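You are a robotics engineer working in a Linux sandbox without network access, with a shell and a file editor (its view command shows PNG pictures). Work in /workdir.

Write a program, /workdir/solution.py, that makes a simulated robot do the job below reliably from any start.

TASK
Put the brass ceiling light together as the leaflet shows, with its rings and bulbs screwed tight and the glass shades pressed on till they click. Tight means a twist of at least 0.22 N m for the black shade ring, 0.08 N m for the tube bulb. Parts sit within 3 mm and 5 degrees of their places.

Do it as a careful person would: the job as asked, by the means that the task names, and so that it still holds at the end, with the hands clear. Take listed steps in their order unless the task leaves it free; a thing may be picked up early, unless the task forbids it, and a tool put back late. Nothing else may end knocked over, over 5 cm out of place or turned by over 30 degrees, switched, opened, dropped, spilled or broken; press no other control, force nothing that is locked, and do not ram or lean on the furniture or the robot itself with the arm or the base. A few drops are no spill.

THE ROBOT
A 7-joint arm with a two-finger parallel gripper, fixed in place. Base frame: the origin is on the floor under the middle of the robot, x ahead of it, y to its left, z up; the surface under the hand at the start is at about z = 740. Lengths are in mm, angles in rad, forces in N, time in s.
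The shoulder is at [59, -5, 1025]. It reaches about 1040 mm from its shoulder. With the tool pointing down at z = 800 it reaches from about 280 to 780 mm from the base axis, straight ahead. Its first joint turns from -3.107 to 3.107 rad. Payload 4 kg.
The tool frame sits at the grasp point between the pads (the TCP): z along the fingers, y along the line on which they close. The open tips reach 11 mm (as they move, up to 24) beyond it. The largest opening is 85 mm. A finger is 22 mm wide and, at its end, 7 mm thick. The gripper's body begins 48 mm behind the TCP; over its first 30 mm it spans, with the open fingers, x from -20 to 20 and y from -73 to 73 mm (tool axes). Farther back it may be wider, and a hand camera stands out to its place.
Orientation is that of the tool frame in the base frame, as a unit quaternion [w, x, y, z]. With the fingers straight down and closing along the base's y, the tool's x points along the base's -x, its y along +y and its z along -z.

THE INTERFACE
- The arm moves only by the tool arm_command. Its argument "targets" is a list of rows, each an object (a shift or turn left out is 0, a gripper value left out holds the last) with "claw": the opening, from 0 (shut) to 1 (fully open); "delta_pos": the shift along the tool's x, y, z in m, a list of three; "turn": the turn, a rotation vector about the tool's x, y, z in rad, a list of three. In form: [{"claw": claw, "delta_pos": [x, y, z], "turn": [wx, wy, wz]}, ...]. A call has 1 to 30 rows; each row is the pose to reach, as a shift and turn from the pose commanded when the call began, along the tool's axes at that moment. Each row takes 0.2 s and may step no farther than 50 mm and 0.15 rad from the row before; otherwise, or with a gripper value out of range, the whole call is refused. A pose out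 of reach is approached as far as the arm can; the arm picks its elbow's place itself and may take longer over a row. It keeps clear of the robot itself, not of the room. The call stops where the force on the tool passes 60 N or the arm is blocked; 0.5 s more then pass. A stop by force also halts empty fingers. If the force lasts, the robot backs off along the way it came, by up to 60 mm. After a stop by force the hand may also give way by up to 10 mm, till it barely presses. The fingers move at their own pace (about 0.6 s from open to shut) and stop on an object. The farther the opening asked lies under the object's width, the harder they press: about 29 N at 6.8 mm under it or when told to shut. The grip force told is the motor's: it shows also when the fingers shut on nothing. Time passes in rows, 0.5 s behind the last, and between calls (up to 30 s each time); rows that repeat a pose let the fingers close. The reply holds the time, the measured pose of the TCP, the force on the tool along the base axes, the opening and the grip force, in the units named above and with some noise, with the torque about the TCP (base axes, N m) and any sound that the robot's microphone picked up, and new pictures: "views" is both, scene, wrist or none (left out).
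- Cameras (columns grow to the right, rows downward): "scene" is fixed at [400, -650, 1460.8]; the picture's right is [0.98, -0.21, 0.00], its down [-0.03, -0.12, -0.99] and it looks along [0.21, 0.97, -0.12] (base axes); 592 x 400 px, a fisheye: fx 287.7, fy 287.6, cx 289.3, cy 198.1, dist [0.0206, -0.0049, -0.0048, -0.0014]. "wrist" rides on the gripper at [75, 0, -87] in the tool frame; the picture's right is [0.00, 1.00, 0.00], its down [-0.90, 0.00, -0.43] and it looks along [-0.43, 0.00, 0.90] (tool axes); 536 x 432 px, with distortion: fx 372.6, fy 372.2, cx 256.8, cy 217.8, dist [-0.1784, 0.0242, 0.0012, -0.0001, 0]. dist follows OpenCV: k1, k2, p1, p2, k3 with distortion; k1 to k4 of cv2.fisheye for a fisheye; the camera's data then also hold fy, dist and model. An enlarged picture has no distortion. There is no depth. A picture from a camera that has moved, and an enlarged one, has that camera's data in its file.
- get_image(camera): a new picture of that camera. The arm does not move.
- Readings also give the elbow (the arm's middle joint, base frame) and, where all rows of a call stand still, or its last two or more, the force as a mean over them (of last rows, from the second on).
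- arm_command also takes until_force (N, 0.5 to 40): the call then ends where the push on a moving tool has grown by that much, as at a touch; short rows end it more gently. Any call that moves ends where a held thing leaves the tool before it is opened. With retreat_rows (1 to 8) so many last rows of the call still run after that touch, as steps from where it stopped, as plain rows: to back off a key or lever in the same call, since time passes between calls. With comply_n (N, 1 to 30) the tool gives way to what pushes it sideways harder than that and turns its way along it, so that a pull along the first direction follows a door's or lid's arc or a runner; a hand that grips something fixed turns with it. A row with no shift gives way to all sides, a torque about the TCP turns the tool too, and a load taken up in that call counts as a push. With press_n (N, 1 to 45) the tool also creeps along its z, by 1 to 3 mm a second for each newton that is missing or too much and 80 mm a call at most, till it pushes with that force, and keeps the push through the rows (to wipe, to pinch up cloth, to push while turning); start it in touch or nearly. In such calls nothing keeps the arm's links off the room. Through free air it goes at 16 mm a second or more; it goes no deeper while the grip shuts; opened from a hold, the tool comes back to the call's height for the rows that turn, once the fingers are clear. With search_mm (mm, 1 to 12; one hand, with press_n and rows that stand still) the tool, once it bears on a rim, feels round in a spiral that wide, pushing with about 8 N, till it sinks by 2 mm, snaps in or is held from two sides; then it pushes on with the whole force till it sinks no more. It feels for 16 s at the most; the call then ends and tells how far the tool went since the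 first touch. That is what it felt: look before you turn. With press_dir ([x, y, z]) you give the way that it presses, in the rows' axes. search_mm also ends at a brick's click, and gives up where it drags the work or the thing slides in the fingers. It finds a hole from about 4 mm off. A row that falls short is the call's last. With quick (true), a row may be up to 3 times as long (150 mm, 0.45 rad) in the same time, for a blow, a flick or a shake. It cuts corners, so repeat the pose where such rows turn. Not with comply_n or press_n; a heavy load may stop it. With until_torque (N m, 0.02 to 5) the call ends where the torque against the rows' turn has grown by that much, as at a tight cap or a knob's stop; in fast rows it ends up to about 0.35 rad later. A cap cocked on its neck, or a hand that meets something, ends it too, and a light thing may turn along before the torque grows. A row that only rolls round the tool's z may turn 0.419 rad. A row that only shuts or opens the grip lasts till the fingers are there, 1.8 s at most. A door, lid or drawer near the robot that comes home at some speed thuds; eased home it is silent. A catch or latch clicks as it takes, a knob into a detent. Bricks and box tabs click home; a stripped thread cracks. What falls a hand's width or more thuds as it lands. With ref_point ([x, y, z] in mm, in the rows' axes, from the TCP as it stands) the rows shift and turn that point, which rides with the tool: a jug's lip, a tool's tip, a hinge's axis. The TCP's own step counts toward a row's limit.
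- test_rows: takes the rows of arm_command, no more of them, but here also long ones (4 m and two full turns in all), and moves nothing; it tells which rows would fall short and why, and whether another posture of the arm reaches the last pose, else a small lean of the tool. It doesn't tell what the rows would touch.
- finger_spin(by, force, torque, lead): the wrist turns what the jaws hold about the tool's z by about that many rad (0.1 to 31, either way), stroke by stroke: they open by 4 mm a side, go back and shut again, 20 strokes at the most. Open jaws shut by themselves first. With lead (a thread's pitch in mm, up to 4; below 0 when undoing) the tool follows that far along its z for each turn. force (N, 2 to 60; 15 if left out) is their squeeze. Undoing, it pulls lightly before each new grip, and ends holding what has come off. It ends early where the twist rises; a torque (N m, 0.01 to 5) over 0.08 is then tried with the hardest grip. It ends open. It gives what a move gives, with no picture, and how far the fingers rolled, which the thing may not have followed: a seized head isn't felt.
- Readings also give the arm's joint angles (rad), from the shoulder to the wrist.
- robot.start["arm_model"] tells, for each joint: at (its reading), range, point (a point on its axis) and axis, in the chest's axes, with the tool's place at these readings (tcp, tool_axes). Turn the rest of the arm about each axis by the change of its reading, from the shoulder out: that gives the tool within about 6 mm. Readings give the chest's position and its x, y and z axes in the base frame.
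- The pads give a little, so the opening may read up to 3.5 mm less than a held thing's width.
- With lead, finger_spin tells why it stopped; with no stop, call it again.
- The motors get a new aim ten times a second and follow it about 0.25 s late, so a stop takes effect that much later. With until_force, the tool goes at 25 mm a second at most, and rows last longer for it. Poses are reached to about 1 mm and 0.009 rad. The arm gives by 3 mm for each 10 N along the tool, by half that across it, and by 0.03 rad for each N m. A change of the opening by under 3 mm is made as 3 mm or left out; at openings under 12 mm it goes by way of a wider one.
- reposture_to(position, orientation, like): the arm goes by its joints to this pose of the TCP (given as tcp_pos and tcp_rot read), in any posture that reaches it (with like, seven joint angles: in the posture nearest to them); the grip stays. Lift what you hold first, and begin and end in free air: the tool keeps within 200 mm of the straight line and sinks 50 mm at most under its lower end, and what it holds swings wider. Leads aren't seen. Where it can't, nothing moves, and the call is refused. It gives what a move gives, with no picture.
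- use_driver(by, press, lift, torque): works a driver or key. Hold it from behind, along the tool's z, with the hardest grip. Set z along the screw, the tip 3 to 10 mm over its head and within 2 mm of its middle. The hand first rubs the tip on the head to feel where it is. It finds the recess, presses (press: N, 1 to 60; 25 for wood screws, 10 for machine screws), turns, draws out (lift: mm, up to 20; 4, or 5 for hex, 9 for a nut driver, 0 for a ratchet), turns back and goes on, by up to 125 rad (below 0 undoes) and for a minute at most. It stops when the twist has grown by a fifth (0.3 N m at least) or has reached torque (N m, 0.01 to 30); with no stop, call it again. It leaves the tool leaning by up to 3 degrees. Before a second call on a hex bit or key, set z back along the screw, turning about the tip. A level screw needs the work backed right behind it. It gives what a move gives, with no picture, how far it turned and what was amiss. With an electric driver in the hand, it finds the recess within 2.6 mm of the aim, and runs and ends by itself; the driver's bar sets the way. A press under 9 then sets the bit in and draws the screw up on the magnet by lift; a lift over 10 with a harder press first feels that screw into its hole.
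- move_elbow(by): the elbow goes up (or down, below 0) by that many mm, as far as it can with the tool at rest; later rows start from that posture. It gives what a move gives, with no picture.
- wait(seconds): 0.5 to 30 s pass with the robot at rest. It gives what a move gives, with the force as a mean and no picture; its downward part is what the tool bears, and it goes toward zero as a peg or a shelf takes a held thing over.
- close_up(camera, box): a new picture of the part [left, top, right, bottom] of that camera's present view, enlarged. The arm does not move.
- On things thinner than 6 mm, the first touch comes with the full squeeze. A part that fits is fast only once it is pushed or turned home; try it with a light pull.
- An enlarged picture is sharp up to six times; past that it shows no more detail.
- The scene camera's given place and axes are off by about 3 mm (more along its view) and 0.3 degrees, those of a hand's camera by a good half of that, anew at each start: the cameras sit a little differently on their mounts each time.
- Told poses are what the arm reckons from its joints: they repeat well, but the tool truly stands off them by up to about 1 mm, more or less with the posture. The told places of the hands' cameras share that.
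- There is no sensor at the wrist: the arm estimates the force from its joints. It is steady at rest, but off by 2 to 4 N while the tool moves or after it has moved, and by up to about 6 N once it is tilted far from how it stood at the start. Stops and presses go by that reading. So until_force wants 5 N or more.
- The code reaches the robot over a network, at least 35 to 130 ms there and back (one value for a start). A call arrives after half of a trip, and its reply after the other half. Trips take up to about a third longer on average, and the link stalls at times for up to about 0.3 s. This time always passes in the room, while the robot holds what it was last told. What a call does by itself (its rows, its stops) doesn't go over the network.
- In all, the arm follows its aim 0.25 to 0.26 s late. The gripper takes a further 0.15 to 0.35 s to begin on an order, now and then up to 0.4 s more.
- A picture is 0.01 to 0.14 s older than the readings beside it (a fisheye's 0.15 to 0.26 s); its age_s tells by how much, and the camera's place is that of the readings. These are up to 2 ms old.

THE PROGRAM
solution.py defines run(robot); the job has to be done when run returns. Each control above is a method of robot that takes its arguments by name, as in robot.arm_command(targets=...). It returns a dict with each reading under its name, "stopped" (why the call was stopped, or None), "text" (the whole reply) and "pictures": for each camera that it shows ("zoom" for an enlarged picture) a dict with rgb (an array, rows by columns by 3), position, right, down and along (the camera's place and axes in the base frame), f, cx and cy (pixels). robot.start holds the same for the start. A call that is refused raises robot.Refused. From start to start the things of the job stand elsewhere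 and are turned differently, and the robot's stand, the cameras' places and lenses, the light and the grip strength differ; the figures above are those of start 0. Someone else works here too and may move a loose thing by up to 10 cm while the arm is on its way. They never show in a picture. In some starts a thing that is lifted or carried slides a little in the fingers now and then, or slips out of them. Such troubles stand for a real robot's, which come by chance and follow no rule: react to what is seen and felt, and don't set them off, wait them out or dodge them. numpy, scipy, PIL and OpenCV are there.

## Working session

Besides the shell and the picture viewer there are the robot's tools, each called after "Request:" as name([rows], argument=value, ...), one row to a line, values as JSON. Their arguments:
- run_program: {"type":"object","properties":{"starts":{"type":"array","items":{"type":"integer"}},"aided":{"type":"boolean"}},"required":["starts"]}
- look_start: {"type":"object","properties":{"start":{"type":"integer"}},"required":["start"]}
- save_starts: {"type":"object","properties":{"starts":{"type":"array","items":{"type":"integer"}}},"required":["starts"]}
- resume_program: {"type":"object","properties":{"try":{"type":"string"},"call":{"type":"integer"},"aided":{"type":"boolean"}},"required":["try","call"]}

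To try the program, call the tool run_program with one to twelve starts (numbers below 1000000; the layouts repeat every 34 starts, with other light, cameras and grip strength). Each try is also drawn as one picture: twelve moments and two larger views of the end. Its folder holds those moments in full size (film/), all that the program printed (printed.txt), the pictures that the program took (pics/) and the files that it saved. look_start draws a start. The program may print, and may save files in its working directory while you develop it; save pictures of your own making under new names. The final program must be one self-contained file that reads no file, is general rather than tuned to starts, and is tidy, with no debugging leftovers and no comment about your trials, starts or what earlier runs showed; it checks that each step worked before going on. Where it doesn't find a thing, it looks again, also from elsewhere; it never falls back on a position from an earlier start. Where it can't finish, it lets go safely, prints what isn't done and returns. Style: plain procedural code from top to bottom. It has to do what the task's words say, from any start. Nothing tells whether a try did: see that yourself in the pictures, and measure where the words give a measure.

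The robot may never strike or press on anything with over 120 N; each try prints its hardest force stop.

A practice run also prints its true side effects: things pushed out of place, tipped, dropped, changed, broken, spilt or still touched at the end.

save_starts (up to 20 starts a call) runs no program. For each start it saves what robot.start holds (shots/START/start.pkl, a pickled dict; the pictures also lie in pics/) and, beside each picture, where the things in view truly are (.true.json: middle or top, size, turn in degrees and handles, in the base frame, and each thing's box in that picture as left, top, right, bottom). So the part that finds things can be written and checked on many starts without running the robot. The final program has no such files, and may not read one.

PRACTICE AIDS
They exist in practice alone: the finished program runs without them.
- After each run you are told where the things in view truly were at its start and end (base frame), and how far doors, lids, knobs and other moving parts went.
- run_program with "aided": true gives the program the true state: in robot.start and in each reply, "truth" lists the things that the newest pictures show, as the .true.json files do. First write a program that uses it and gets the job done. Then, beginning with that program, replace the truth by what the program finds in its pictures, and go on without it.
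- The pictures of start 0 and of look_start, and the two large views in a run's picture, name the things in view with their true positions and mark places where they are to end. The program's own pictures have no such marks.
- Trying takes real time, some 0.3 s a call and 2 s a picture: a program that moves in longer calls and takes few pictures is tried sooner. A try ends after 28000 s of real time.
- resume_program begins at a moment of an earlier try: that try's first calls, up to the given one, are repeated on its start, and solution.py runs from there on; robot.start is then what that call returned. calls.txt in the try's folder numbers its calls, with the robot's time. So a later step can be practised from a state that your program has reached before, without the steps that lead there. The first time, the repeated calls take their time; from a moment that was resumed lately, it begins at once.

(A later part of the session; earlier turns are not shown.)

```bash
cd /workdir; md5sum solution.py runs/037_start1053/solution.py runs/036_start1032/solution.py; cat runs/03[67]_start*/printed.txt | sort | uniq -c; python3 -c "
import cv2,numpy as np
ims=[cv2.resize(cv2.imread(f'runs/037_start{s}/film.png')[600:,712:1208],None,fx=.5,fy=.5,interpolation=cv2.INTER_AREA) for s in range(1044,1054)]
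cv2.imwrite('tmp/a.png', np.vstack([np.hstack(ims[:5]),np.hstack(ims[5:])]))"
```

```text
9a4cef6f4c02dbd5bd93fb4ef245755e  solution.py
9a4cef6f4c02dbd5bd93fb4ef245755e  runs/037_start1053/solution.py
9a4cef6f4c02dbd5bd93fb4ef245755e  runs/036_start1032/solution.py
      4 A gallery has slipped out of the fingers.
      2 A shade has slipped out of the fingers.
     22 The ceiling light is put together.
```

View /workdir/tmp/a.png

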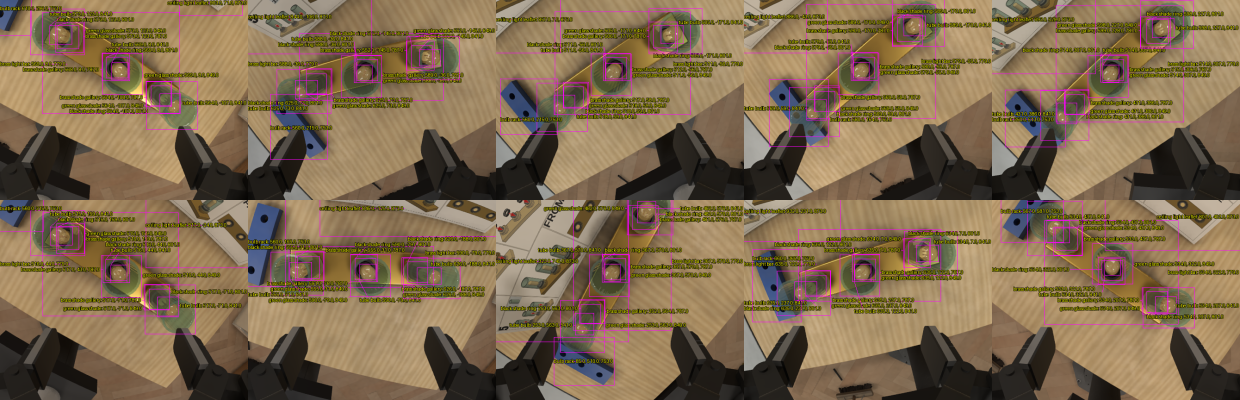

